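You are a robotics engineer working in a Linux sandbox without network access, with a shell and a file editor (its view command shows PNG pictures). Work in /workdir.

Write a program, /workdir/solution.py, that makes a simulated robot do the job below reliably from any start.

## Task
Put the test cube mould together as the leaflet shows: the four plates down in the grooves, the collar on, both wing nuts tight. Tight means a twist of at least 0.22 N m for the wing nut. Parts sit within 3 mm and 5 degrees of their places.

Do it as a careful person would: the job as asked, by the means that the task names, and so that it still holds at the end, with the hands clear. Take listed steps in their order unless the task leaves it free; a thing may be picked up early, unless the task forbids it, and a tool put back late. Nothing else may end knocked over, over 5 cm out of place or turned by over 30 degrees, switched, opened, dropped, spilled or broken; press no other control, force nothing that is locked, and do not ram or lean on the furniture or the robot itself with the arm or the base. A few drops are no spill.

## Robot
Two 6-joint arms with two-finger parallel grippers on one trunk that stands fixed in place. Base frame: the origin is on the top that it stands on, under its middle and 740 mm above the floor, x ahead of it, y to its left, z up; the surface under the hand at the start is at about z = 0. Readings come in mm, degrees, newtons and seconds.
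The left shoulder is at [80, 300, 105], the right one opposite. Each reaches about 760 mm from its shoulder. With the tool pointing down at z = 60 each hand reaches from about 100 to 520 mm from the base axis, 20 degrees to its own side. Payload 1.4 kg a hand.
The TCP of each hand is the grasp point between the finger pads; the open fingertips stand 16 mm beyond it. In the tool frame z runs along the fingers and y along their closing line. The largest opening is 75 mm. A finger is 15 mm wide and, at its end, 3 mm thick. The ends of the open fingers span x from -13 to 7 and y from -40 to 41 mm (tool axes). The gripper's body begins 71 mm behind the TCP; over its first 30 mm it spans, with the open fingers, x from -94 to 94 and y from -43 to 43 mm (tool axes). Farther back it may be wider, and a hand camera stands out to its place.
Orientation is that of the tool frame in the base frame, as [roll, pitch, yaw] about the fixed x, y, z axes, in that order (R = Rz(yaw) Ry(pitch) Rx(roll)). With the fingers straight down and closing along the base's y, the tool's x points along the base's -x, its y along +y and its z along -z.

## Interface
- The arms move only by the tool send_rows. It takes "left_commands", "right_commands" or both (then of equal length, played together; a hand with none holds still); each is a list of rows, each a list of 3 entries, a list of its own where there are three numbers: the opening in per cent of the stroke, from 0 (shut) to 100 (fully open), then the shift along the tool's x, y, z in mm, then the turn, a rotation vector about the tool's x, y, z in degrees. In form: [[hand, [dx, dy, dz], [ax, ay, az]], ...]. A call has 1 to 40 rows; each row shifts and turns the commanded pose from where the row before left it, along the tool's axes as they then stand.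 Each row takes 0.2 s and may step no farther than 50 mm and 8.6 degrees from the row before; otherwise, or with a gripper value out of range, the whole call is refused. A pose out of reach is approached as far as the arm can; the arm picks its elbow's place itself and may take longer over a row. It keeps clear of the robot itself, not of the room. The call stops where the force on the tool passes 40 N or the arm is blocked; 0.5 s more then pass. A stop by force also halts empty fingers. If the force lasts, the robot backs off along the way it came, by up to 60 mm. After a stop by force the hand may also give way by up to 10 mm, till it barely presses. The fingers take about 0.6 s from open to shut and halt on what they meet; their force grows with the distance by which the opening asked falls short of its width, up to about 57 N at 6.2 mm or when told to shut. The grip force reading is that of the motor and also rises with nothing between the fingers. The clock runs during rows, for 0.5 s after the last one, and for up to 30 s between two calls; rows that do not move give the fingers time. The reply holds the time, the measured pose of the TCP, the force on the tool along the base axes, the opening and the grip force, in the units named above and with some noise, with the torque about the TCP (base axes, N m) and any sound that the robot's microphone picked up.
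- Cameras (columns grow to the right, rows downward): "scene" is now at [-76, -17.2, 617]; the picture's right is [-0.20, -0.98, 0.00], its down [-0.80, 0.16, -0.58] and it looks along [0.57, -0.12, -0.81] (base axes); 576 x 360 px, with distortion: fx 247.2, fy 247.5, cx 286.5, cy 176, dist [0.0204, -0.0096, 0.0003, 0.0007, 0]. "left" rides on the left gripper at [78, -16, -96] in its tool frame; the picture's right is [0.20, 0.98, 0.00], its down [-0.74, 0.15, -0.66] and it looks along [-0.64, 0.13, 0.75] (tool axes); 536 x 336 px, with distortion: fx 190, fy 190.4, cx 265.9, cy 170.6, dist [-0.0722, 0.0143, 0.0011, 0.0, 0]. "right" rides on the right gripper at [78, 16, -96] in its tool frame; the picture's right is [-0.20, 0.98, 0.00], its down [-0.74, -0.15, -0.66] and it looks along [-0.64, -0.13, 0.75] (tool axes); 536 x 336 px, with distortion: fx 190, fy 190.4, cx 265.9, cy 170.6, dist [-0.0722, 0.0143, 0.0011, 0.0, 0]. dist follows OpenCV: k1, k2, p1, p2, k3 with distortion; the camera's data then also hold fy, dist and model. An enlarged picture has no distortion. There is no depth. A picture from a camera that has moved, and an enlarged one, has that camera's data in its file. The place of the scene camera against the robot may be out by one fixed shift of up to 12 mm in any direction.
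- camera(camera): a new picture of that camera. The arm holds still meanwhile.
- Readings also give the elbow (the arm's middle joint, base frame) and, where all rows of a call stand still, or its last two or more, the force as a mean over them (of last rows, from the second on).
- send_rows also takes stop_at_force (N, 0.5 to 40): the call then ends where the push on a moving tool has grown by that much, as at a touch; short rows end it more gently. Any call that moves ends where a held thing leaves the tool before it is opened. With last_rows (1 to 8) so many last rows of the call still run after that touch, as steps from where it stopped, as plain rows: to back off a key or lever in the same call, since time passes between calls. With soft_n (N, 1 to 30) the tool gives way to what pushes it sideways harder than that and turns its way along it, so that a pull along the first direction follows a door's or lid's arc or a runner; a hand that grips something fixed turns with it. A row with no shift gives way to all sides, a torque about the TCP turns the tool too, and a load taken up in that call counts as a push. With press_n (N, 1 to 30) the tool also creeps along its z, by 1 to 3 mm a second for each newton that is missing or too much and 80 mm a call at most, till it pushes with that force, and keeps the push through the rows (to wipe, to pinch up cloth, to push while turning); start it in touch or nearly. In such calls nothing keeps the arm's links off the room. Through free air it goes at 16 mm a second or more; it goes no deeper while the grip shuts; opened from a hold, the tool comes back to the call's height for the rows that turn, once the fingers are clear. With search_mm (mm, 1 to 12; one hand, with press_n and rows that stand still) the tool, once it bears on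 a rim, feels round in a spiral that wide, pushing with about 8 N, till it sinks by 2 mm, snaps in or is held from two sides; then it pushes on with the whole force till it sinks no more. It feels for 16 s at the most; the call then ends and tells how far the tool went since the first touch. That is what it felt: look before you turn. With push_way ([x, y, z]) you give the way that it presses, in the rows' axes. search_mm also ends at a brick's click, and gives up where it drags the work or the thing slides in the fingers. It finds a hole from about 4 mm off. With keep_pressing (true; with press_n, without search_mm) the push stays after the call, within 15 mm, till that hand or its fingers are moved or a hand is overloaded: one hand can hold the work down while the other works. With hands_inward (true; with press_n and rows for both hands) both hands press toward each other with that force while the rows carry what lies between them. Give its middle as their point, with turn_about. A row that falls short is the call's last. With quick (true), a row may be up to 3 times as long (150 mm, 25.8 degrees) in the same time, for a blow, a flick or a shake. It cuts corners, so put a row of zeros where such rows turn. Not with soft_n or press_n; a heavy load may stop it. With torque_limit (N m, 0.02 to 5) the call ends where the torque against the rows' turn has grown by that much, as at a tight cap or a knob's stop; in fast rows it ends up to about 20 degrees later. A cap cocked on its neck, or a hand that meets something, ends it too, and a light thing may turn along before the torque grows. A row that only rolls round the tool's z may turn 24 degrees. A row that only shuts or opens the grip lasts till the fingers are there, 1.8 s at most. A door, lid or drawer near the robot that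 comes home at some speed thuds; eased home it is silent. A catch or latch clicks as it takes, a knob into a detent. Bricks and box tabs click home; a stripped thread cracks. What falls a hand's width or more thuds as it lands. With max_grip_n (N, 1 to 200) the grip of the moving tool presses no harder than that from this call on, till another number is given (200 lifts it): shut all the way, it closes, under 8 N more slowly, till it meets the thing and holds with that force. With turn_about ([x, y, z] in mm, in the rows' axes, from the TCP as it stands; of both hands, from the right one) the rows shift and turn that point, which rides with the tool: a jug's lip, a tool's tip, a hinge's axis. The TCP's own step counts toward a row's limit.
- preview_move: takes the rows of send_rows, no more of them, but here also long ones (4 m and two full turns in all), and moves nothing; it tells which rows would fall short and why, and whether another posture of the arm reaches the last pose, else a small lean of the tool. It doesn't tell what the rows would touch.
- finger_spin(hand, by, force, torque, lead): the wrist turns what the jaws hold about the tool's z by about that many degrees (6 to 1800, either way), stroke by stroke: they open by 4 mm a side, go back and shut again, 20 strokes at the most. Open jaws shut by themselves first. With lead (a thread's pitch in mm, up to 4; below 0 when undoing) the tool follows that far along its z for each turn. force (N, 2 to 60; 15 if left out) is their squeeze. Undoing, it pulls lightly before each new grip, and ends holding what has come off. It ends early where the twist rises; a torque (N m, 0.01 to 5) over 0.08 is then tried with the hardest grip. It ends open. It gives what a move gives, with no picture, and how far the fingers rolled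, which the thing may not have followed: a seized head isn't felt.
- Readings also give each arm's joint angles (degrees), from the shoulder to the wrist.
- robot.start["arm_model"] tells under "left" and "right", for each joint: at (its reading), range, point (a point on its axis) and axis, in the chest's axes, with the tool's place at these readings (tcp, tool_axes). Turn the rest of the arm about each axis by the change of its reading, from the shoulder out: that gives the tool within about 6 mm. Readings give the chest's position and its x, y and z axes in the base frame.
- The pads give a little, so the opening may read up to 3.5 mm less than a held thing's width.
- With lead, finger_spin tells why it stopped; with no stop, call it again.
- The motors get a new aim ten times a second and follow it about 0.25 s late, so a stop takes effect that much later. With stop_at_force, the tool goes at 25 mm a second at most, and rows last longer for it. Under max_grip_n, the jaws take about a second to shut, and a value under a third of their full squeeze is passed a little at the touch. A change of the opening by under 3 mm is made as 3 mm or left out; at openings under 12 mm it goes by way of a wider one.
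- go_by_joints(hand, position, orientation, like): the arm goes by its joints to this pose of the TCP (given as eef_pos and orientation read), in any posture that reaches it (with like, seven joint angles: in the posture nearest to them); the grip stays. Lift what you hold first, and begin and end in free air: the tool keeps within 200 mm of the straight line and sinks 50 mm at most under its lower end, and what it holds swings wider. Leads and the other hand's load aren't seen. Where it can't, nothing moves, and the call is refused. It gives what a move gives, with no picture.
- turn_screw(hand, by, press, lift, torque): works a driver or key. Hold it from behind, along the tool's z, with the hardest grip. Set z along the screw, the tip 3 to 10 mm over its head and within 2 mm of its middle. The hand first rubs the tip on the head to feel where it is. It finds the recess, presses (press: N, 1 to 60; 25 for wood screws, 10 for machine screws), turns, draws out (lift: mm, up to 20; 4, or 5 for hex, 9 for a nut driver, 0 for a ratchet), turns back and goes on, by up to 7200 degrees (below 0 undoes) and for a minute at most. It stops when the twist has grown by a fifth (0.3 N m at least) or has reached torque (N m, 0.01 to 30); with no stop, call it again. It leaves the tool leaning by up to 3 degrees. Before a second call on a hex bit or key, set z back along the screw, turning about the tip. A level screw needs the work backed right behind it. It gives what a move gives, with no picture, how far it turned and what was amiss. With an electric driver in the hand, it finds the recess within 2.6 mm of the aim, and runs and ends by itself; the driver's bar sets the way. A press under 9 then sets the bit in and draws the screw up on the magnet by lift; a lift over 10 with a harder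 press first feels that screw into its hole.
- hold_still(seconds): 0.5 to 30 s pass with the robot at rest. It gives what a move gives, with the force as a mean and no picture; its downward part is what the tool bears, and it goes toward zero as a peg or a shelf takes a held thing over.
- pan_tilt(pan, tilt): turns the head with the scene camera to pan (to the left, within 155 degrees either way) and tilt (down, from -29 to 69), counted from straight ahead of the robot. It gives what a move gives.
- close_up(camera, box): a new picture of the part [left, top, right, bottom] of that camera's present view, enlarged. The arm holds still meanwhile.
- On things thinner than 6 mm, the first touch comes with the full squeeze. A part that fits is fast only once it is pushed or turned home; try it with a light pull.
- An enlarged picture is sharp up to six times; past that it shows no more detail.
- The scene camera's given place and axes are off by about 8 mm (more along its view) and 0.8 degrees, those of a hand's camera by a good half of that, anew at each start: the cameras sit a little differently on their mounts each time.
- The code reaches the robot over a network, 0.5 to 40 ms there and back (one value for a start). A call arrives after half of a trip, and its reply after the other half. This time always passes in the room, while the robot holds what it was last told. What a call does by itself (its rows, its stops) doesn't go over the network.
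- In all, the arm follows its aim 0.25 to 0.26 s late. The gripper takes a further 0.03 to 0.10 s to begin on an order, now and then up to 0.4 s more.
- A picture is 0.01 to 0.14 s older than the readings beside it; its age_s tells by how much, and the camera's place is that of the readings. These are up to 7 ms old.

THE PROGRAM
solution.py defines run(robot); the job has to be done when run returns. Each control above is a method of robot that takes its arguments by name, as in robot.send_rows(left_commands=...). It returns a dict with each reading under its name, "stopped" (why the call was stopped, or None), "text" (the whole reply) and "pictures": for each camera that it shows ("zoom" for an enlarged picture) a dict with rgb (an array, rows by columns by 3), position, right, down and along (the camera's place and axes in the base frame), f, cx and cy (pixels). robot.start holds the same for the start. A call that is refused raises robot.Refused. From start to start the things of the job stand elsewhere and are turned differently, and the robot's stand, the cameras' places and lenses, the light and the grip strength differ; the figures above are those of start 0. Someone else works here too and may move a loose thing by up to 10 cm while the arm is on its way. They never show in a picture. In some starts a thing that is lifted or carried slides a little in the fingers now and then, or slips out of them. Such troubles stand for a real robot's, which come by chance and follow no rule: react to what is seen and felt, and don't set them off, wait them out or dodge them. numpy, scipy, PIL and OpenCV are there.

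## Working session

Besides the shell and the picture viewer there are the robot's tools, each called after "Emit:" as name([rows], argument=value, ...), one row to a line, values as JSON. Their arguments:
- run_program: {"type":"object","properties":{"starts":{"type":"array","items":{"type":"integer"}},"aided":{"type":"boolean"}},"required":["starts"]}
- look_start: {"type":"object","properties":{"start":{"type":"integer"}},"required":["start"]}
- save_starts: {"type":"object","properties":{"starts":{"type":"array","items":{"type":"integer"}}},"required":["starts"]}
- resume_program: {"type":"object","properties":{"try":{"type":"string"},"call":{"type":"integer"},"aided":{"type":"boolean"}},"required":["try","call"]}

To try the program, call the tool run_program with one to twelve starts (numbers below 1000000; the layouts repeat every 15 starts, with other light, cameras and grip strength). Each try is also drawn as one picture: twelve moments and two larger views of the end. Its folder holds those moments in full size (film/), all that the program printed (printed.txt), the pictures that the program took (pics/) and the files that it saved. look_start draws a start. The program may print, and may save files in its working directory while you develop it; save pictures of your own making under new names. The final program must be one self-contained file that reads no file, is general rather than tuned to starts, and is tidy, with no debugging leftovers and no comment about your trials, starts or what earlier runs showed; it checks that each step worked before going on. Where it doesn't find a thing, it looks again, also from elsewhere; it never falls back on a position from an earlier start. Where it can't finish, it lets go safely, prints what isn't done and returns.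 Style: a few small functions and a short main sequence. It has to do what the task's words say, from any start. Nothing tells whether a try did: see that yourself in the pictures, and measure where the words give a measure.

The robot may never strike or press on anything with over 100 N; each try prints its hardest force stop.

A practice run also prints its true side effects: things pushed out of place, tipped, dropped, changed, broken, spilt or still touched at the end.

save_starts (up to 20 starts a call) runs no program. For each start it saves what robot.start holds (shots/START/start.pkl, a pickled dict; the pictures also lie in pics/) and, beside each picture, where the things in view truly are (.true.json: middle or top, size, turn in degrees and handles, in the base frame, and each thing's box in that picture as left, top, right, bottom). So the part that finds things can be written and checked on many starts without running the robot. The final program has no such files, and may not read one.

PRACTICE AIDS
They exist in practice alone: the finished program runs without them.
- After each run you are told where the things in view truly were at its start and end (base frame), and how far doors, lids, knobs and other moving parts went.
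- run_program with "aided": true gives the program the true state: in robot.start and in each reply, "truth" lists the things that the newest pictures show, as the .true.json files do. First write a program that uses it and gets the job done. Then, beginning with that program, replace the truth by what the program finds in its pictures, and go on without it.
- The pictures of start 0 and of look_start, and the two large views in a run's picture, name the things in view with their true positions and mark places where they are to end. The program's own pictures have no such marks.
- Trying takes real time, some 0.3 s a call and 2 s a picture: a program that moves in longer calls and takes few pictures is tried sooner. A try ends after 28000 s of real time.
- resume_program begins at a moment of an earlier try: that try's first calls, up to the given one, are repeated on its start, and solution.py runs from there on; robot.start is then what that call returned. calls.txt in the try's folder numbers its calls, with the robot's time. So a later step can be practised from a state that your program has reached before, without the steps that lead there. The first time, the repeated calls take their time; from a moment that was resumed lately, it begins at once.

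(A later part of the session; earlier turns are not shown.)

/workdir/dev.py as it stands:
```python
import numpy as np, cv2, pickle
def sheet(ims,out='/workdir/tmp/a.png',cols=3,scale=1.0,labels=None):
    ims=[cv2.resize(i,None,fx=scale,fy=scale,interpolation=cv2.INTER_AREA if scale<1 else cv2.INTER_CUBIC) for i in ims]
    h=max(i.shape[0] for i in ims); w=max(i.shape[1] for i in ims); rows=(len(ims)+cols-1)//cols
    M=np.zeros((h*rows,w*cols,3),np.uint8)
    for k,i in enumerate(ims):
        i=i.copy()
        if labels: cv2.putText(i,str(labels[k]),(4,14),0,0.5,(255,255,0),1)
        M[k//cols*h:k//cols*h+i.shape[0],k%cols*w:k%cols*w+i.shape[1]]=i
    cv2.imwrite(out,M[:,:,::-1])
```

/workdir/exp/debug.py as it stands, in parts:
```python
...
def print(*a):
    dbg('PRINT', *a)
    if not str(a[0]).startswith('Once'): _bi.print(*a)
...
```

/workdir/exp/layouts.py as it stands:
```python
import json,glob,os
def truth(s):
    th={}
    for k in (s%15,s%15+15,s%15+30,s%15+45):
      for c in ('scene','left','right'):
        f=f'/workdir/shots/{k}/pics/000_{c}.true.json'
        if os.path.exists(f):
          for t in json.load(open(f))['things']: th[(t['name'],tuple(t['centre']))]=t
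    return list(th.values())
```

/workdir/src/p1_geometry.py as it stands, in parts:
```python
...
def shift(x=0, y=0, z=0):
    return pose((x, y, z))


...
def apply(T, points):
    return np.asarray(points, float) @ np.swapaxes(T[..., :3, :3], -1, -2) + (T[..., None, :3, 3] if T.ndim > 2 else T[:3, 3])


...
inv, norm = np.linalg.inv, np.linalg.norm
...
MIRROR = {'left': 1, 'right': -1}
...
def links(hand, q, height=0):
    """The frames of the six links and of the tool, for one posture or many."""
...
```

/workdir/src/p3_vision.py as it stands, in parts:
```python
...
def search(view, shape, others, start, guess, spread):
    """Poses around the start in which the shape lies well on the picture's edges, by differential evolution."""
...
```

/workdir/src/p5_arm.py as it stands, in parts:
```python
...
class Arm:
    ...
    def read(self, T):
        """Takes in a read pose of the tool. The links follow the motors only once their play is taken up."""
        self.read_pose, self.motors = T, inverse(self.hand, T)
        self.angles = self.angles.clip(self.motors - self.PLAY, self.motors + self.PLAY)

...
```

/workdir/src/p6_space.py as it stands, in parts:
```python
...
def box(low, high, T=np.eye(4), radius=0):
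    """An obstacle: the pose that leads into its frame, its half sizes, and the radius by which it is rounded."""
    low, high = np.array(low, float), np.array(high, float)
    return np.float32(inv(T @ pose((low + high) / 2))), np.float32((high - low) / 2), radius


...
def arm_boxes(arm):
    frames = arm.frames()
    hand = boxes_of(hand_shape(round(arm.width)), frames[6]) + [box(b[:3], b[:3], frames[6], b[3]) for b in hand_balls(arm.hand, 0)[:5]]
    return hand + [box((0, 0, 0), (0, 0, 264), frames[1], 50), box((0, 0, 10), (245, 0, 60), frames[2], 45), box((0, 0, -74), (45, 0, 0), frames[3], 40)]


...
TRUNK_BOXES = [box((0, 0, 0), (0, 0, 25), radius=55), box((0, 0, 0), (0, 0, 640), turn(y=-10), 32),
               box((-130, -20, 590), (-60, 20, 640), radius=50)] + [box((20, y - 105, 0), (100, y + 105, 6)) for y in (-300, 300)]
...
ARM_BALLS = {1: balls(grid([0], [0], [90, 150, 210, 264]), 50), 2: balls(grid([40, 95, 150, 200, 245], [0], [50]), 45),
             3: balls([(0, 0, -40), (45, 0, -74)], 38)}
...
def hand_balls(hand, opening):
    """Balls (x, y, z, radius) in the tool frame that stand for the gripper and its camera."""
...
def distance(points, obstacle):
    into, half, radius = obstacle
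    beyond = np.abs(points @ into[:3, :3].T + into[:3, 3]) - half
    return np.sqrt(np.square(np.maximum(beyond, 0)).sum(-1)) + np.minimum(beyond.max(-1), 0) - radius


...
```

```bash
cd /workdir && cat exp/debug.py; echo ------; cat exp/prev.py; echo -----; cat exp/load.py; echo ----; cat exp/sub.py; echo ----; cat exp/res.py; echo ---; cat exp/feas.py; cat over.sh show.sh fits.sh
```

```text
# ---------------------------------------------------------------- DEBUG LAYER (practice only)
import time as _time, pickle as _pickle, os as _os, traceback as _tb, io as _io, builtins as _bi
np.set_printoptions(precision=1, suppress=True, linewidth=200)
_LOG = open('dbg.txt', 'w'); _N = [0]; _CALLS = [0]; _T = [0.]
_os.makedirs('fits', exist_ok=True); _os.makedirs('states', exist_ok=True)
def dbg(*a):
    _bi.print(f'[{_CALLS[0]} t{_T[0]:.0f}]', *a, file=_LOG, flush=True)
def print(*a):
    dbg('PRINT', *a)
    if not str(a[0]).startswith('Once'): _bi.print(*a)
def fmt(T):
    r = Rotation.from_matrix(T[:3, :3]).as_euler('xyz', degrees=True)
    return f'({T[0,3]:.1f},{T[1,3]:.1f},{T[2,3]:.1f}|{r[0]:.1f},{r[1]:.1f},{r[2]:.1f})'
def draw(view, shape, T, others, im=None, colour=(255, 0, 255)):
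    if im is None: im = cv2.resize(view.rgb, None, fx=2, fy=2, interpolation=cv2.INTER_CUBIC)
    for u, v in view.project(apply(T, shape.points[seen_edges(view, shape, T, others)])) * 2 + .5:
        cv2.circle(im, (int(u * 8), int(v * 8)), 6, colour, -1, cv2.LINE_AA, 3)
    return im
_best_fit = best_fit; _LASTVIEW = [None, None]
def best_fit(view, shape, others, guesses, spread, *a, **k):
    t0 = _time.time(); fit = _best_fit(view, shape, others, guesses, spread, *a, **k); _N[0] += 1
    name = next((kind.name for kind in KINDS if kind.shape is shape), 'mould' if len(shape.solids) > 7 else 'jaws')
    dbg(f'fit#{_N[0]} {name} sc={fit.score:.2f} su={fit.surprise:.0f} {fmt(fit.T)} d={getattr(fit, "drift", None)} sig={np.sqrt(np.diag(spread))} {_time.time()-t0:.1f}s')
    _pickle.dump(dict(views=[dict(rgb=cv2.imencode('.jpg', v.rgb, [1, 95, cv2.IMWRITE_JPEG_SAMPLING_FACTOR, cv2.IMWRITE_JPEG_SAMPLING_FACTOR_444])[1], f=v.f, cx=v.centre[0], cy=v.centre[1], T=v.T, own=[(s.solids, T) for s, T in v.own]) for v in [view]],
                      shape=([np.float32(s) for s in shape.solids], shape.rims, name), others=[([np.float32(x) for x in s.solids], T) for s, T in others], guesses=guesses, spread=spread, a=a, k=k, T=fit.T), open(f'fits/{_N[0]:03d}.pkl', 'wb'))
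    return fit
def _wrap(cls, name, show):
    f = getattr(cls, name)
    def g(self, *a, **k):
        r = f(self, *a, **k)
        s = show(self, r, *a, **k)
        if s: dbg(s)
        return r
    setattr(cls, name, g)
_wrap(Arm, 'find_fingers', lambda s, r: f'fingers {s.hand} {r} {s.mount_error}')
_wrap(Arm, 'swing', lambda s, r, c: f'swing {s.hand} n={len(c)} to {c[-1]} miss {s.posture() - c[-1]}')
_wrap(Arm, 'settle', lambda s, r, T, *a, **k: f'settle {s.hand} {fmt(T)} miss {difference(s.tool(), T, apply(T, TOUCH))}')
_wrap(Arm, 'line', lambda s, r, T, *a, **k: f'  line {s.hand} {k or ""} miss {difference(s.tool(), T, apply(T, TOUCH))} F={np.array(_LAST[0].get(s.hand + "_ft_force"))} w={s.width} {s.stopped or ""}')
_wrap(Arm, 'grip', lambda s, r, o: f'grip {s.hand} {o} -> {s.width} force {_LAST[0].get(s.hand + "_gripper_force")}')
_wrap(Bench, 'candidates', lambda s, r, arm, view, kind, *a: f'cand {kind.name} ' + ' '.join(fmt(T) for T in r[:4]) if r else '')
_wrap(Bench, 'survey', lambda s, r: 'SURVEY ' + ' '.join(f'{t.kind.name}{t.middle.round()}' for t in s.things))
def _show(a):
    return fmt(a) if isinstance(a, np.ndarray) and a.shape == (4, 4) else a.hand if isinstance(a, Arm) else f'{a.kind.name}{fmt(a.T)}' if isinstance(a, Thing) else \
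        next((f'g{k.grasps.index(a)}' for k in KINDS if a in k.grasps), 'g?') if isinstance(a, Grasp) else f'{a:.1f}' if isinstance(a, float) else getattr(a, '__name__', '')
_next_move = next_move
def next_move(*a):
    t0 = _time.time(); r = _next_move(*a); dbg('PLAN', *map(_show, r), f'{_time.time()-t0:.1f}s'); return r
def _trace(name):
    f = globals()[name]
    def g(*a, **k):
        dbg(name.upper(), *map(_show, a)); t0 = _time.time(); r = f(*a, **k)
        if name in ('hunt', 'inspect', 'face', 'rummage'): dbg(name, 'gives', f'{r[0].score:.2f} {fmt(r[0].T)}' if isinstance(r, tuple) else _show(r), f'{_time.time()-t0:.1f}s')
        return r
    g.__name__ = name; globals()[name] = g
for _n in ('hunt', 'release', 'put_away'): _trace(_n)
_traces = traces
def traces(*a): r = _traces(*a); dbg('traces', a[1].hand, *[c[0, :2].round() for c in r][:12]); return r
_verdict = Inquest.verdict
def verdict(self):
    t0 = _time.time(); r = _verdict(self); _N[0] += 1
    dbg(f'VERDICT#{_N[0]} at {self.centres[0]} merit {r[0]:.2f} score {r[1].score:.2f} {fmt(r[1].T)} mid {apply(r[1].T, self.shape.middle)} {_time.time()-t0:.1f}s')
    _pickle.dump(dict(views=[dict(rgb=cv2.imencode('.jpg', v.rgb, [1, 95, cv2.IMWRITE_JPEG_SAMPLING_FACTOR, cv2.IMWRITE_JPEG_SAMPLING_FACTOR_444])[1], f=v.f, cx=v.centre[0], cy=v.centre[1], T=v.T, own=[(s.solids, T) for s, T in v.own], like=np.int8(t.likeness * 100)) for t in self.testimonies for v in [t.view]],
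                      shape=([], [], next(k.name for k in KINDS if k.shape is self.shape)), others=[([np.float32(x) for x in s.solids], T) for s, T in self.others], centres=self.centres, T=r[1].T), open(f'fits/{_N[0]:03d}.pkl', 'wb'))
    return r
Inquest.verdict = verdict
_corner_first = corner_first
def corner_first(arm, fitting, seat):
    f = arm.follow
    def g(q, **k):
        if len(q) < 70 or not SPLIT: return f(q, **k)
        tr = []
        for a, b in zip(SPLIT, SPLIT[1:]):
            r = f(q[a:b], rest=0, **k); tr.append(np.r_[six(held_against(arm, seat)), np.array(_LAST[0].get(arm.hand + '_ft_force')) @ seat[:3, :3]])
        dbg('corner trace\n', np.array(tr)); return r
    arm.follow = g
    try: _corner_first(arm, fitting, seat)
    finally: del arm.follow
    dbg('CORNER', six(held_against(arm, seat)) - (0, 0, fitting.entry, 0, 0, 0))
SPLIT = (0, 40, 78)
_Trouble_init = Trouble.__init__
def _ti(self, *a): dbg('TROUBLE', *a); _Trouble_init(self, *a)
Trouble.__init__ = _ti
_look_at_held = look_at_held
def look_at_held(bench, arm, *a, **k):
    h = arm.hold; r = _look_at_held(bench, arm, *a, **k); dbg('held moved', difference(arm.hold, h, TOUCH), 'w', arm.width); return r
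def six(P): return np.r_[P[:3, 3], rotvec(P)]
_work_down = work_down
def work_down(arm, fitting, seat, until):
    f = arm.follow; tr = []
    def show(): tr.append(six(held_against(arm, seat)) - (0, 0, fitting.entry, 0, 0, 0))
    def g(*a, **k): r = f(*a, **k); show(); return r
    show(); arm.follow = g
    try: r = _work_down(arm, fitting, seat, until)
    finally: del arm.follow
    dbg(f'WORK {fitting.kind.name} to {until} {r} z={np.array(tr)[:, 2]} first={tr[0]} last={tr[-1]}'); return r
_sight = sight
def sight(bench, arm, place):
    r = _sight(bench, arm, place); dbg('SIGHT', six(held_against(arm, r)), 'ekf', six(held_against(arm, bench.mould.T @ place))); return r
_correct_depth = correct_depth
def correct_depth(arm, seat, height):
    _correct_depth(arm, seat, height); dbg('DEPTH', six(held_against(arm, seat)))
_look_at_nut = look_at_nut
def look_at_nut(bench, arm, nut):
    p = nut.place; _look_at_nut(bench, arm, nut); dbg(f'NUT {p[0, 3]:.0f} gap {p[2, 3] - 78:.2f} off', six(inv(bench.mould.T @ p) @ nut.T), _TRUTH[0])
_screw = screw
def screw(arm, T, angle, step, limit):
    tw = lambda: _LAST[0].get(arm.hand + '_ft_torque'); t = tw(); z = arm.tool()[2, 3]; r = _screw(arm, T, angle, step, limit)
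    dbg(f'SCREW {arm.hand} {fmt(T)} want {angle} step {step} -> {r[0]:.1f} {r[1]} twist {t} -> {tw()} dz {arm.tool()[2, 3] - z:.1f} w {arm.width} F={np.array(_LAST[0].get(arm.hand + "_ft_force"))}'); return r
_notches = notches
def notches(*a): r = _notches(*a); dbg(f'notch {r:.2f}'); return r
_OBS = []
_absorb = Estimate.absorb
def absorb(self, arm, thing, fit):
    _OBS.append(dict(n=_N[0], hand=arm.hand, read=arm.read_pose, mount=pose(arm.mount_error) @ arm.mount, eye=arm.eye(), T=fit.T, info=fit.information, kind=thing.kind.name, id=id(thing), cal=arm.calibration.copy(),
                     about=apply(fit.T, thing.shape.middle), score=fit.score, held=arm.held and arm.held.kind.name, way=arm.way))
    _pickle.dump(_OBS, open('obs.pkl', 'wb')); _absorb(self, arm, thing, fit)
Estimate.absorb = absorb
TIME_CAP = 4200; _LAST = [{}]; _TRUTH = ['']
class _Robot:
    def __init__(self, robot): self._r, self.start, self.Refused = robot, robot.start, robot.Refused
    def __getattr__(self, name):
        def call(**k):
            _CALLS[0] += 1
            if _T[0] > TIME_CAP: raise RuntimeError('time cap')
            try: r = getattr(self._r, name)(**k)
            except self.Refused as e:
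                dbg('REFUSED', name, e); raise
            if r.get('truth'): _TRUTH[0] = [(t['name'][:4], t['centre'][2], t['yaw']) for t in r['truth'] if ('nut' in t['name'] or 'collar' in t['name']) and t['centre'][2] > 30]
            if 'time' in r: _T[0] = r['time']; _LAST[0] = r
            if r.get('stopped'): dbg('STOPPED', name, r['stopped'])
            extra = [l for l in r['text'].split('\n') if l and not l.startswith(('time:', 'left_', 'right_', 'chest', 'head')) and 'joints allow' not in l and l != r.get('stopped')]
            if name != 'close_up' and extra: dbg('   text:', name, ' | '.join(extra)[:300])
            return r
        return call
_Bench_init = Bench.__init__; _B = []
def _init(self, robot): _B.append(self); _Bench_init(self, robot)
Bench.__init__ = _init
# ---- saved states, for resume_program
def _named():
    d = {c.__name__: c for c in (Arm, Bench, Thing, Estimate, Shape)}
    for kind in KINDS:
        d['kind' + kind.name] = kind; d['shape' + kind.name] = kind.shape
        d.update({f'grasp{kind.name}{i}': g for i, g in enumerate(kind.grasps)})
    return d
class _P(_pickle.Pickler):
    def persistent_id(self, o):
        if isinstance(o, _Robot): return 'robot'
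        if callable(o) and getattr(o, '__name__', '') == 'g': return 'robot'
        if isinstance(o, np.ndarray) and o.dtype == np.uint8 and o.ndim == 3: return ('rgb', o.shape)
        return self.ids.get(id(o))
class _U(_pickle.Unpickler):
    def persistent_load(self, k): return np.zeros(k[1], np.uint8) if isinstance(k, tuple) else self.names[k]
def _save(bench, name, seats, tag=''):
    with open(f'states/{_CALLS[0]:04d}_{name}{len(seats)}{tag}.pkl', 'wb') as f:
        p = _P(f); p.ids = {id(v): k for k, v in _named().items()}; p.dump((bench, name, seats, _N[0], _CALLS[0]))
_fill, _tighten = fill, tighten
def fill(bench, fitting, seats):
    _save(bench, fitting.kind.name, seats)
    n = len(seats); r = _fill(bench, fitting, seats)
    if len(seats) < n: dbg('HOME', fitting.kind.name)
    return r
def tighten(bench):
    _save(bench, 'tighten', []); return _tighten(bench)
_recover = recover
def recover(bench):
    if bench.lost or any(a.slipped for a in bench.arms): _save(bench, _STAGE[0], _STAGE[1], 'R')
    _recover(bench)
_persist = persist; _STAGE = ['', []]
def persist(bench, step, *a):
    _STAGE[:] = (a[0].kind.name, a[1]) if a else ('tighten', []); _persist(bench, step, *a)
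def _resume(robot, path):
    u = _U(open(path(robot), 'rb')); u.names = dict(_named(), robot=robot)
    bench, name, left, _N[0], _CALLS[0] = u.load(); _B.append(bench)
    if 'built' not in bench.__dict__:
        upto = [f.kind.name for f in FITTINGS].index(name)
        bench.built = [('metal', POSTS, np.eye(4))] + [(f.kind.colour, f.kind.shape, s) for k, f in enumerate(FITTINGS[:min(upto + 1, 3)]) for s in f.seats
                                                       if k < upto or not any(np.allclose(s, l) for l in left)]
    for a in bench.arms:
        for k, v in dict(in_step=True, slipped=None, angles=inverse(a.hand, a.read_pose)).items(): a.__dict__.setdefault(k, v)
        a.read(a.read_pose)
    for t in bench.things + bench.lost + [a.held for a in bench.arms if a.held]:
        for k, v in Thing(t.kind).__dict__.items(): t.__dict__.setdefault(k, v)
        if np.shape(t.tries) != (2, len(t.kind.grasps)): t.tries = Thing(t.kind).tries
    if '_prepare' in globals(): _prepare(robot, bench)
    names = [f.kind.name for f in FITTINGS] + ['tighten']
    try:
        for fitting in FITTINGS[names.index(name):]:
            persist(bench, fill, fitting, left if fitting.kind.name == name else list(fitting.seats))
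            if fitting.kind.name in globals().get('STOP_AFTER', ()): raise Trouble('end of test')
        persist(bench, tighten); print('done')
    except Trouble as t: print('Giving up:', t)
    clear_hands(bench)
_run = run
def run(robot):
    t0 = _time.time()
    try: _resume(_Robot(robot), RESUME) if 'RESUME' in globals() else _run(_Robot(robot))
    except Exception:
        dbg(_tb.format_exc()); _bi.print(_tb.format_exc().split('\n')[-2])
    for t in _B[0].things: dbg('thing', t.kind.name, t.middle, fmt(t.T))
    for a in _B[0].arms: dbg('cal', a.hand, a.calibration, 'gap', a.friction * 10)
    dbg(f'real {_time.time()-t0:.0f}s')
------

def run(robot):
    import pickle, re
    b = Bench(robot); rng = np.random.default_rng(0); out = []
    for arm in b.arms:
        arm.swing([np.r_[arm.posture()[0], PARKED[1:4], arm.posture()[4:]], PARKED]); arm.grip(0)
    def rows(arm, qs, opening):
        T = [arm.aim] + list(forward(arm.hand, qs)); steps = [inv(a) @ c for a, c in zip(T, T[1:])]
        return [[opening / .75, s[:3, 3].tolist(), rotvec(s).tolist()] for s in steps]
    for arm in b.arms:
        s = MIRROR[arm.hand]
        for q0 in ([30, 10, 80, 80, 90, 0], [55, 25, 55, 80, 90, 30], [0, -10, 100, 80, 90, 0], [60, -35, 115, 80, 90, 60], [130, -20, 105, 80, 90, 0]):
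            try: b.travel(arm, np.array(q0, float))
            except Trouble as t: print(t); continue
            q0 = inverse(arm.hand, arm.aim)
            for n in range(130 if s > 0 else 60):
                for _ in range(3000):
                    kind = n % 4 if q0[0] < 100 else n % 2
                    centre = [(0, 0), (60, 300 * s), (60, -300 * s), (60, -100 * s)][kind]
                    p = np.r_[centre + rng.normal(size=2) * (50, 50, 70, 90)[kind], rng.uniform(10, 220)]
                    T = pose(p) @ turn(*(rng.normal(size=2) * 25), 0) @ turn(z=rng.uniform(0, 360)) @ turn(y=180)
                    q1 = inverse(arm.hand, T)
                    if np.isfinite(q1).all() and (q1 > LOW + 2).all() and (q1 < HIGH - 2).all() and q1[2] > 25 and abs(q1[0] - q0[0]) < 75: break
                else: continue
                qs = q0 + (q1 - q0) * (np.linspace(0, 1, 41)[1:, None])**.7; opening = (0, 52, 75)[n % 3]
                try: text = robot.preview_move(**{arm.hand + '_commands': rows(arm, qs, opening)})['text']
                except robot.Refused as e: text = 'REFUSED ' + str(e)
                out.append(dict(hand=arm.hand, qs=qs, opening=opening, text=text, other=inverse(b.other(arm).hand, b.other(arm).aim)))
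                
        pickle.dump(out, open('prev.pkl', 'wb'))
        try: b.park(arm)
        except Trouble: return
-----
from dev import *
import glob,time,sys,os
for f in sorted(glob.glob('/workdir/src/p[1-9]_*.py'))+['/workdir/exp/layouts.py']: exec(open(f).read())
np.set_printoptions(precision=2,suppress=True,linewidth=200)
def fmt(T):
    r = Rotation.from_matrix(T[:3, :3]).as_euler('xyz', degrees=True)
    return f'({T[0,3]:.1f},{T[1,3]:.1f},{T[2,3]:.1f}|{r[0]:.1f},{r[1]:.1f},{r[2]:.1f})'
def loadfit(run,n):
    d=pickle.load(open(f'/workdir/runs/{run}/fits/{n:03d}.pkl','rb'))
    mk=lambda L:[(Shape(s,spacing=99),T) for s,T in L]
    d['likes']=[v.get('like') for v in d['views']]
    d['views']=[View(dict(v,rgb=cv2.imdecode(v['rgb'],1)),v['T'],mk(v['own'])) for v in d['views']]
    d['others']=mk(d['others']); name=d['shape'][2]; d['name']=name
    d['shape']=next((k.shape for k in KINDS if k.name==name),None) or Shape(*d['shape'][:2])
    return d
def draw(view, shape, T, others=[], im=None, colour=(255, 0, 255)):
    if im is None: im = cv2.resize(view.rgb, None, fx=2, fy=2, interpolation=cv2.INTER_CUBIC)
    for u, v in view.project(apply(T, shape.points[seen_edges(view, shape, T, others)])) * 2 + .5:
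        cv2.circle(im, (int(u * 8), int(v * 8)), 6, colour, -1, cv2.LINE_AA, 3)
    return im
def loadstate(path):
    d = {c.__name__: c for c in (Arm, Bench, Thing, Estimate, Shape)}
    for kind in KINDS:
        d['kind' + kind.name] = kind; d['shape' + kind.name] = kind.shape
        d.update({f'grasp{kind.name}{i}': g for i, g in enumerate(kind.grasps)})
    d['robot']=None
    class U(pickle.Unpickler):
        def persistent_load(self, k): return np.zeros(k[1], np.uint8) if isinstance(k, tuple) else d.get(k)
    b=U(open(sorted(glob.glob('/workdir/runs/'+path))[0],'rb')).load()[0]
    for t in b.things+b.lost:
        for k, v in Thing(t.kind).__dict__.items(): t.__dict__.setdefault(k, v)
    return b
----
def sub(f,a,b,n=1):
    f='/workdir/'+f if '/' in f else __import__('glob').glob(f'/workdir/src/{f}_*.py')[0]
    s=open(f).read(); assert s.count(a)>=1,(f,a); assert n==0 or s.count(a)==n,(f,a,s.count(a)); open(f,'w').write(s.replace(a,b))
def cut(f,a,b,new):
    "replace from a up to (not including) b"
    f='/workdir/'+f if '/' in f else __import__('glob').glob(f'/workdir/src/{f}_*.py')[0]
    s=open(f).read(); i=s.index(a); j=s.index(b,i+1) if b else len(s); open(f,'w').write(s[:i]+new+s[j:])
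----
# resume cases, keyed on the robot's time: state file, kind lost, its place before, where it fell
CASES = {293: ('025_start5/states/0100_side1.pkl', 'side', (442, 669), (274, 288)),
         420: ('025_start11/states/0156_plate4.pkl', 'plate', (238, -120), (400, 0)),
         }
def _prepare(robot, bench):
    for a in bench.arms:
        a.take(robot.start); a.aim, a.in_step = a.read_pose, False; a.opening = a.width
    _, name, was, fell = _case(robot)
    if name:
        t = min((t for t in bench.things if t.kind.name == name), key=lambda t: norm(t.middle[:2] - was))
        t.T = shift(*(fell - t.middle[:2])) @ t.T; bench.lose(t); t.tries[0, 0] = 1e-3
def _case(robot): return CASES[min(CASES, key=lambda t: abs(t - robot.start['time']))]
RESUME = lambda robot: '/workdir/runs/' + _case(robot)[0]
---
exec(open('exp/load.py').read())
def upgrade(b):
    b.__dict__.setdefault('built',[('metal',POSTS,np.eye(4))])
    for t in b.things+b.lost:
        if np.shape(t.tries)!=(2,len(t.kind.grasps)): t.tries=Thing(t.kind).tries
    return b
def simulate(b,todo=None):
    "ideal execution of the planner's moves"
    out=[]
    for fitting,seats in todo or [(f,list(f.seats)) for f in FITTINGS]:
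        for step in range(24):
            if not seats: break
            cost,move,*a=next_move(b,fitting,seats)
            if move is pick:
                arm,t,g=a; t.tries[b.arms.index(arm),t.kind.grasps.index(g)]+=1; b.drop(t); arm.held,arm.grasp,arm.hold=t,g,inv(g.T)
                tl=t.level@g.T
                out.append(f'{t.kind.name}:{arm.hand[0]}g{t.kind.grasps.index(g)}/{np.degrees(np.arccos(-tl[2,2].clip(-1,1))):.0f}°[{cost:.0f}]')
            elif move is insert:
                arm,_,place=a; t=arm.held; arm.held=None; k=int(np.argmin([norm(s[:3,3]-place[:3,3]) for s in seats]))
                if fitting.kind is NUT: t.place=seats.pop(k); t.T=b.mould.T@place; b.things.append(t)
                else: b.build_in(t,seats.pop(k))
                out.append(f'in[{cost:.0f}]')
            elif move is set_down:
                arm,T=a; t=arm.held; arm.held=None; t.T=settled(t,T); b.things.append(t); out.append(f'DOWN{np.degrees(np.arccos(T[2,2].clip(-1,1))):.0f}')
            elif move is hand_over:
                arm,T,g=a; o=b.other(arm); o.held,o.grasp,o.hold=arm.held,g,inv(g.T); arm.held=None; out.append(f'HANDOVER{fmt(T)}')
            elif move is drag:
                t,onward=a
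                (tools,moves),obstacles=drags(b,t),b.obstacles(t)
                costs=np.array([sum(posture_costs(arm,T,0,obstacles,25) for T in (tools,moves@tools)) for arm in b.arms])
                good=np.argsort(costs.min(0))[:200]
                costs=costs[:,good]+(hold_costs(b,t,moves[good]@t.level)+onward[:,None]).min(0)+norm(moves[good,:3,3],axis=1)/60
                h,k=np.unravel_index(costs.argmin(),costs.shape)
                out.append(f'DRAG {t.kind.name} {moves[good[k]][:2,3].round()} n={np.isfinite(costs).sum()} [{costs.min():.0f}]')
                if np.isinf(costs.min()): return out+['FAIL']
                t.T=moves[good[k]]@t.T
            else: return out+['FAIL '+move.__name__]
    return out
if __name__=='__main__' and len(sys.argv)>1:
  for s in sys.argv[1:]:
    t0=time.time(); b=upgrade(loadstate(f'025_start{s}/states/*_side2.pkl' if '/' not in s else s))
    print(s,' '.join(simulate(b)),f'{time.time()-t0:.0f}s',flush=True)
#!/bin/bash
# over.sh RUNPREFIX : troubles and homes per start
for d in /workdir/runs/$1_start*; do echo "== $(basename $d) $(grep real $d/dbg.txt | tail -1)"; grep -E "PRINT|HOME|Traceback" $d/dbg.txt | sed -E 's/ t[0-9]+\]/]/; s/PRINT Once more: //; s/HOME /+/' | cut -c1-70 | tr '\n' ' '; echo; done
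#!/bin/bash
# show.sh RUN FROMCALL TOCALL [grep -v pattern]
awk -v a=$2 -v b=$3 '{n=substr($1,2)+0} /^\[/ && n>=a && n<=b' /workdir/runs/$1/dbg.txt | grep -Ev " cand |\] thing |${4:-zzzz}" | sed -E 's/ sig=\[[^]]*\]//; s/ [0-9.]+s$//; s/  +/ /g; s/\[ /[/g; s/ \]/]/g' | cut -c1-170
#!/bin/bash
# fits.sh RUN SCALE COLS n n n ...   (n may be RUN:n)
cd /workdir && python3 - "$@" <<'P'
exec(open('exp/load.py').read())
r,s,c,*ns=sys.argv[1:]; ims=[]; labs=[]
for n in ns:
    if ':' in n: r,n=n.split(':')
    d=loadfit(r,int(n)); ims+=[draw(v,d['shape'],d['T'],d['others']) for v in d['views']]; labs+=[n]*len(d['views'])
sheet(ims,'tmp/a.png',int(c),float(s),labs)
P
```

```bash
cd /workdir && python3 - <<'E'
import pickle,re,collections
d=pickle.load(open('runs/030_start0/prev.pkl','rb'))
print(len(d))
c=collections.Counter()
for x in d:
    t=x['text']
    for m in re.findall(r'row \d+: ([^;)]*)',t): c[m]+=1
print(c.most_common(20))
for x in d[:6]: print({k:(v if k!='qs' else v[[0,-1]].round(0)) for k,v in x.items()})
E
```

```text
950
[("the arm would meet the robot's body", 472), ('the arm would meet the other arm', 78)]
{'hand': 'left', 'qs': array([[ 35.,  11.,  82.,  77.,  91.,   5.],
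       [ 99.,  21., 104.,  60., 103.,  68.]]), 'opening': 0, 'text': "left hand would fall short: row 25, 26, 27, 28, 29, 30, 31, 32, 33, 34, 35, 36, 37, 38, 39, 40 (row 25: the arm would meet the robot's body; short by 3.0 mm and 0.0 degrees; no clear posture reaches the last pose from here)", 'other': array([-35.21, -15.27,  85.08,  79.63,  56.48, 103.57])}
{'hand': 'left', 'qs': array([[ 25.,   9.,  84.,  79.,  90.,  -5.],
       [-40., -10., 139.,  85.,  84., -67.]]), 'opening': 52, 'text': "left hand would fall short: row 37, 38, 39, 40 (row 37: the arm would meet the robot's body; short by 6.0 mm and 1.0 degrees; no clear posture reaches the last pose from here)", 'other': array([-35.21, -15.27,  85.08,  79.63,  56.48, 103.57])}
{'hand': 'left', 'qs': array([[34., 14., 79., 74., 91.,  5.],
       [85., 53., 61., 19., 91., 71.]]), 'opening': 75, 'text': 'left hand would fall short: row 34, 35, 36, 37, 38, 39, 40 (row 34: the arm would meet the other arm; short by 5.0 mm and 0.0 degrees; no clear posture reaches the last pose from here)', 'other': array([-35.21, -15.27,  85.08,  79.63,  56.48, 103.57])}
{'hand': 'left', 'qs': array([[ 34.,   8.,  83.,  76.,  90.,  -5.],
       [ 78., -20., 119.,  40.,  81., -62.]]), 'opening': 0, 'text': 'every row is in reach', 'other': array([-35.21, -15.27,  85.08,  79.63,  56.48, 103.57])}
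{'hand': 'left', 'qs': array([[ 35.,   9.,  83.,  78.,  88.,  -7.],
       [ 96.,  -1., 117.,  61.,  59., -93.]]), 'opening': 52, 'text': "left hand would fall short: row 32, 33, 34, 35, 36, 37, 38, 39, 40 (row 32: the arm would meet the robot's body; short by 10.0 mm and 4.0 degrees; no clear posture reaches the last pose from here)", 'other': array([-35.21, -15.27,  85.08,  79.63,  56.48, 103.57])}
{'hand': 'left', 'qs': array([[ 35.,   7.,  85.,  79.,  91.,   1.],
       [ 90., -38., 152.,  74.,  97.,  15.]]), 'opening': 75, 'text': "left hand would fall short: row 31, 32, 33, 34, 35, 36, 37, 38, 39, 40 (row 31: the arm would meet the robot's body; short by 7.0 mm and 1.0 degrees; no clear posture reaches the last pose from here)", 'other': array([-35.21, -15.27,  85.08,  79.63,  56.48, 103.57])}
```

```bash
cd /workdir && cat > exp/prev2.py <<'E'
exec(open('exp/load.py').read())
import re
D=pickle.load(open('runs/030_start0/prev.pkl','rb'))
class A:
    def __init__(s,hand,q=None,w=0): s.hand,s.q,s.width=hand,q,w
    def frames(s,q=None): return links(s.hand,s.q if q is None else q)
for x in D:
    m=re.search(r'\(row (\d+): the arm would meet the (\w+)',x['text'])
    x['k'],x['why']=(int(m[1])-1,m[2]) if m else (40,None)
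    if not m and 'every row' not in x['text']: x['k']=int(re.search(r'row (\d+)',x['text'])[1])-1
def pts(hand,q,opening):
    F=links(hand,q); groups=[(F[6],hand_balls(hand,opening))]+[(F[j],b) for j,b in ARM_BALLS.items()]
    return np.concatenate([apply(T,b[:,:3]) for T,b in groups],-2),np.concatenate([b[:,3] for _,b in groups]),len(hand_balls(hand,opening)),F
if __name__=='__main__':
  rows=[]
  for x in D:
    if not x['why']: continue
    h=x['hand']; q=x['qs'][x['k']]; P,R,n,F=pts(h,q,x['opening']); o='right' if h=='left' else 'left'
    obs={'foot':TRUNK_BOXES[0],'mast':TRUNK_BOXES[1],'head':TRUNK_BOXES[2],'oped':box((0,0,0),(0,0,105),shift(60,300*MIRROR[o]),52)}
    ab=arm_boxes(A(o,x['other'])); obs.update(oupper=ab[-3],ofore=ab[-2])
    g={k:(distance(P,b)-R) for k,b in obs.items()}
    g['ped']=(distance(P[:n],box((0,0,0),(0,0,105),shift(60,300*MIRROR[h]),52))-R[:n])
    g['upper']=distance(apply(inv(F[1]),P[:n]),box((0,0,0),(0,0,264),radius=50))-R[:n]
    k=min(g,key=lambda k:g[k].min()); i=g[k].argmin()
    rows.append((x['why'],k,g[k][i],i,n,x['opening'],P[i]))
  import collections
  for key in sorted({r[:2] for r in rows}):
    v=np.array([r[2] for r in rows if r[:2]==key]); print(key,len(v),np.percentile(v,[0,10,50,90,100]), collections.Counter(r[3] for r in rows if r[:2]==key).most_common(8))
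  print(rows[0][4]); print(hand_balls('left',0)[:9])
E
python3 - < exp/prev2.py
```

```text
('other', 'oped') 9 [-37.99 -30.   -20.4   -5.28   2.42] [(np.int64(0), 2), (np.int64(12), 2), (np.int64(53), 1), (np.int64(18), 1), (np.int64(9), 1), (np.int64(14), 1), (np.int64(29), 1)]
('other', 'oupper') 69 [-46.46 -34.54  -6.63  16.94  34.3 ] [(np.int64(71), 17), (np.int64(53), 13), (np.int64(57), 11), (np.int64(0), 6), (np.int64(9), 5), (np.int64(6), 4), (np.int64(49), 3), (np.int64(5), 2)]
('robot', 'foot') 24 [-42.97 -29.16  -6.82   0.14   2.32] [(np.int64(11), 7), (np.int64(9), 4), (np.int64(14), 3), (np.int64(12), 3), (np.int64(15), 2), (np.int64(0), 2), (np.int64(54), 1), (np.int64(24), 1)]
('robot', 'mast') 224 [-54.13 -37.98 -15.85   0.66  15.1 ] [(np.int64(71), 58), (np.int64(0), 41), (np.int64(57), 23), (np.int64(53), 22), (np.int64(7), 15), (np.int64(5), 10), (np.int64(69), 7), (np.int64(60), 6)]
('robot', 'oped') 16 [-35.49 -21.3   -1.64  17.37  20.81] [(np.int64(9), 4), (np.int64(11), 3), (np.int64(45), 2), (np.int64(57), 2), (np.int64(14), 2), (np.int64(48), 1), (np.int64(53), 1), (np.int64(49), 1)]
('robot', 'oupper') 9 [-30.87 -28.04 -14.63  11.07  19.73] [(np.int64(53), 4), (np.int64(71), 1), (np.int64(32), 1), (np.int64(54), 1), (np.int64(49), 1), (np.int64(57), 1)]
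('robot', 'ped') 13 [-25.76 -24.68  -9.15  13.92  15.31] [(np.int64(14), 6), (np.int64(11), 4), (np.int64(15), 1), (np.int64(12), 1), (np.int64(37), 1)]
('robot', 'upper') 186 [-42.75 -36.86 -25.05  -1.87  26.83] [(np.int64(0), 117), (np.int64(44), 9), (np.int64(56), 9), (np.int64(48), 7), (np.int64(60), 6), (np.int64(52), 5), (np.int64(32), 3), (np.int64(43), 3)]
61
[[  85.  -16. -105.   31.]
 [  45.    0. -130.   24.]
 [   0.    0. -135.   24.]
 [ -44.    0. -130.   38.]
 [ -44.    0. -170.   38.]
 [ -66.  -22.  -98.   28.]
 [ -22.  -22.  -98.   28.]
 [ -66.   22.  -98.   28.]
 [ -22.   22.  -98.   28.]]
```

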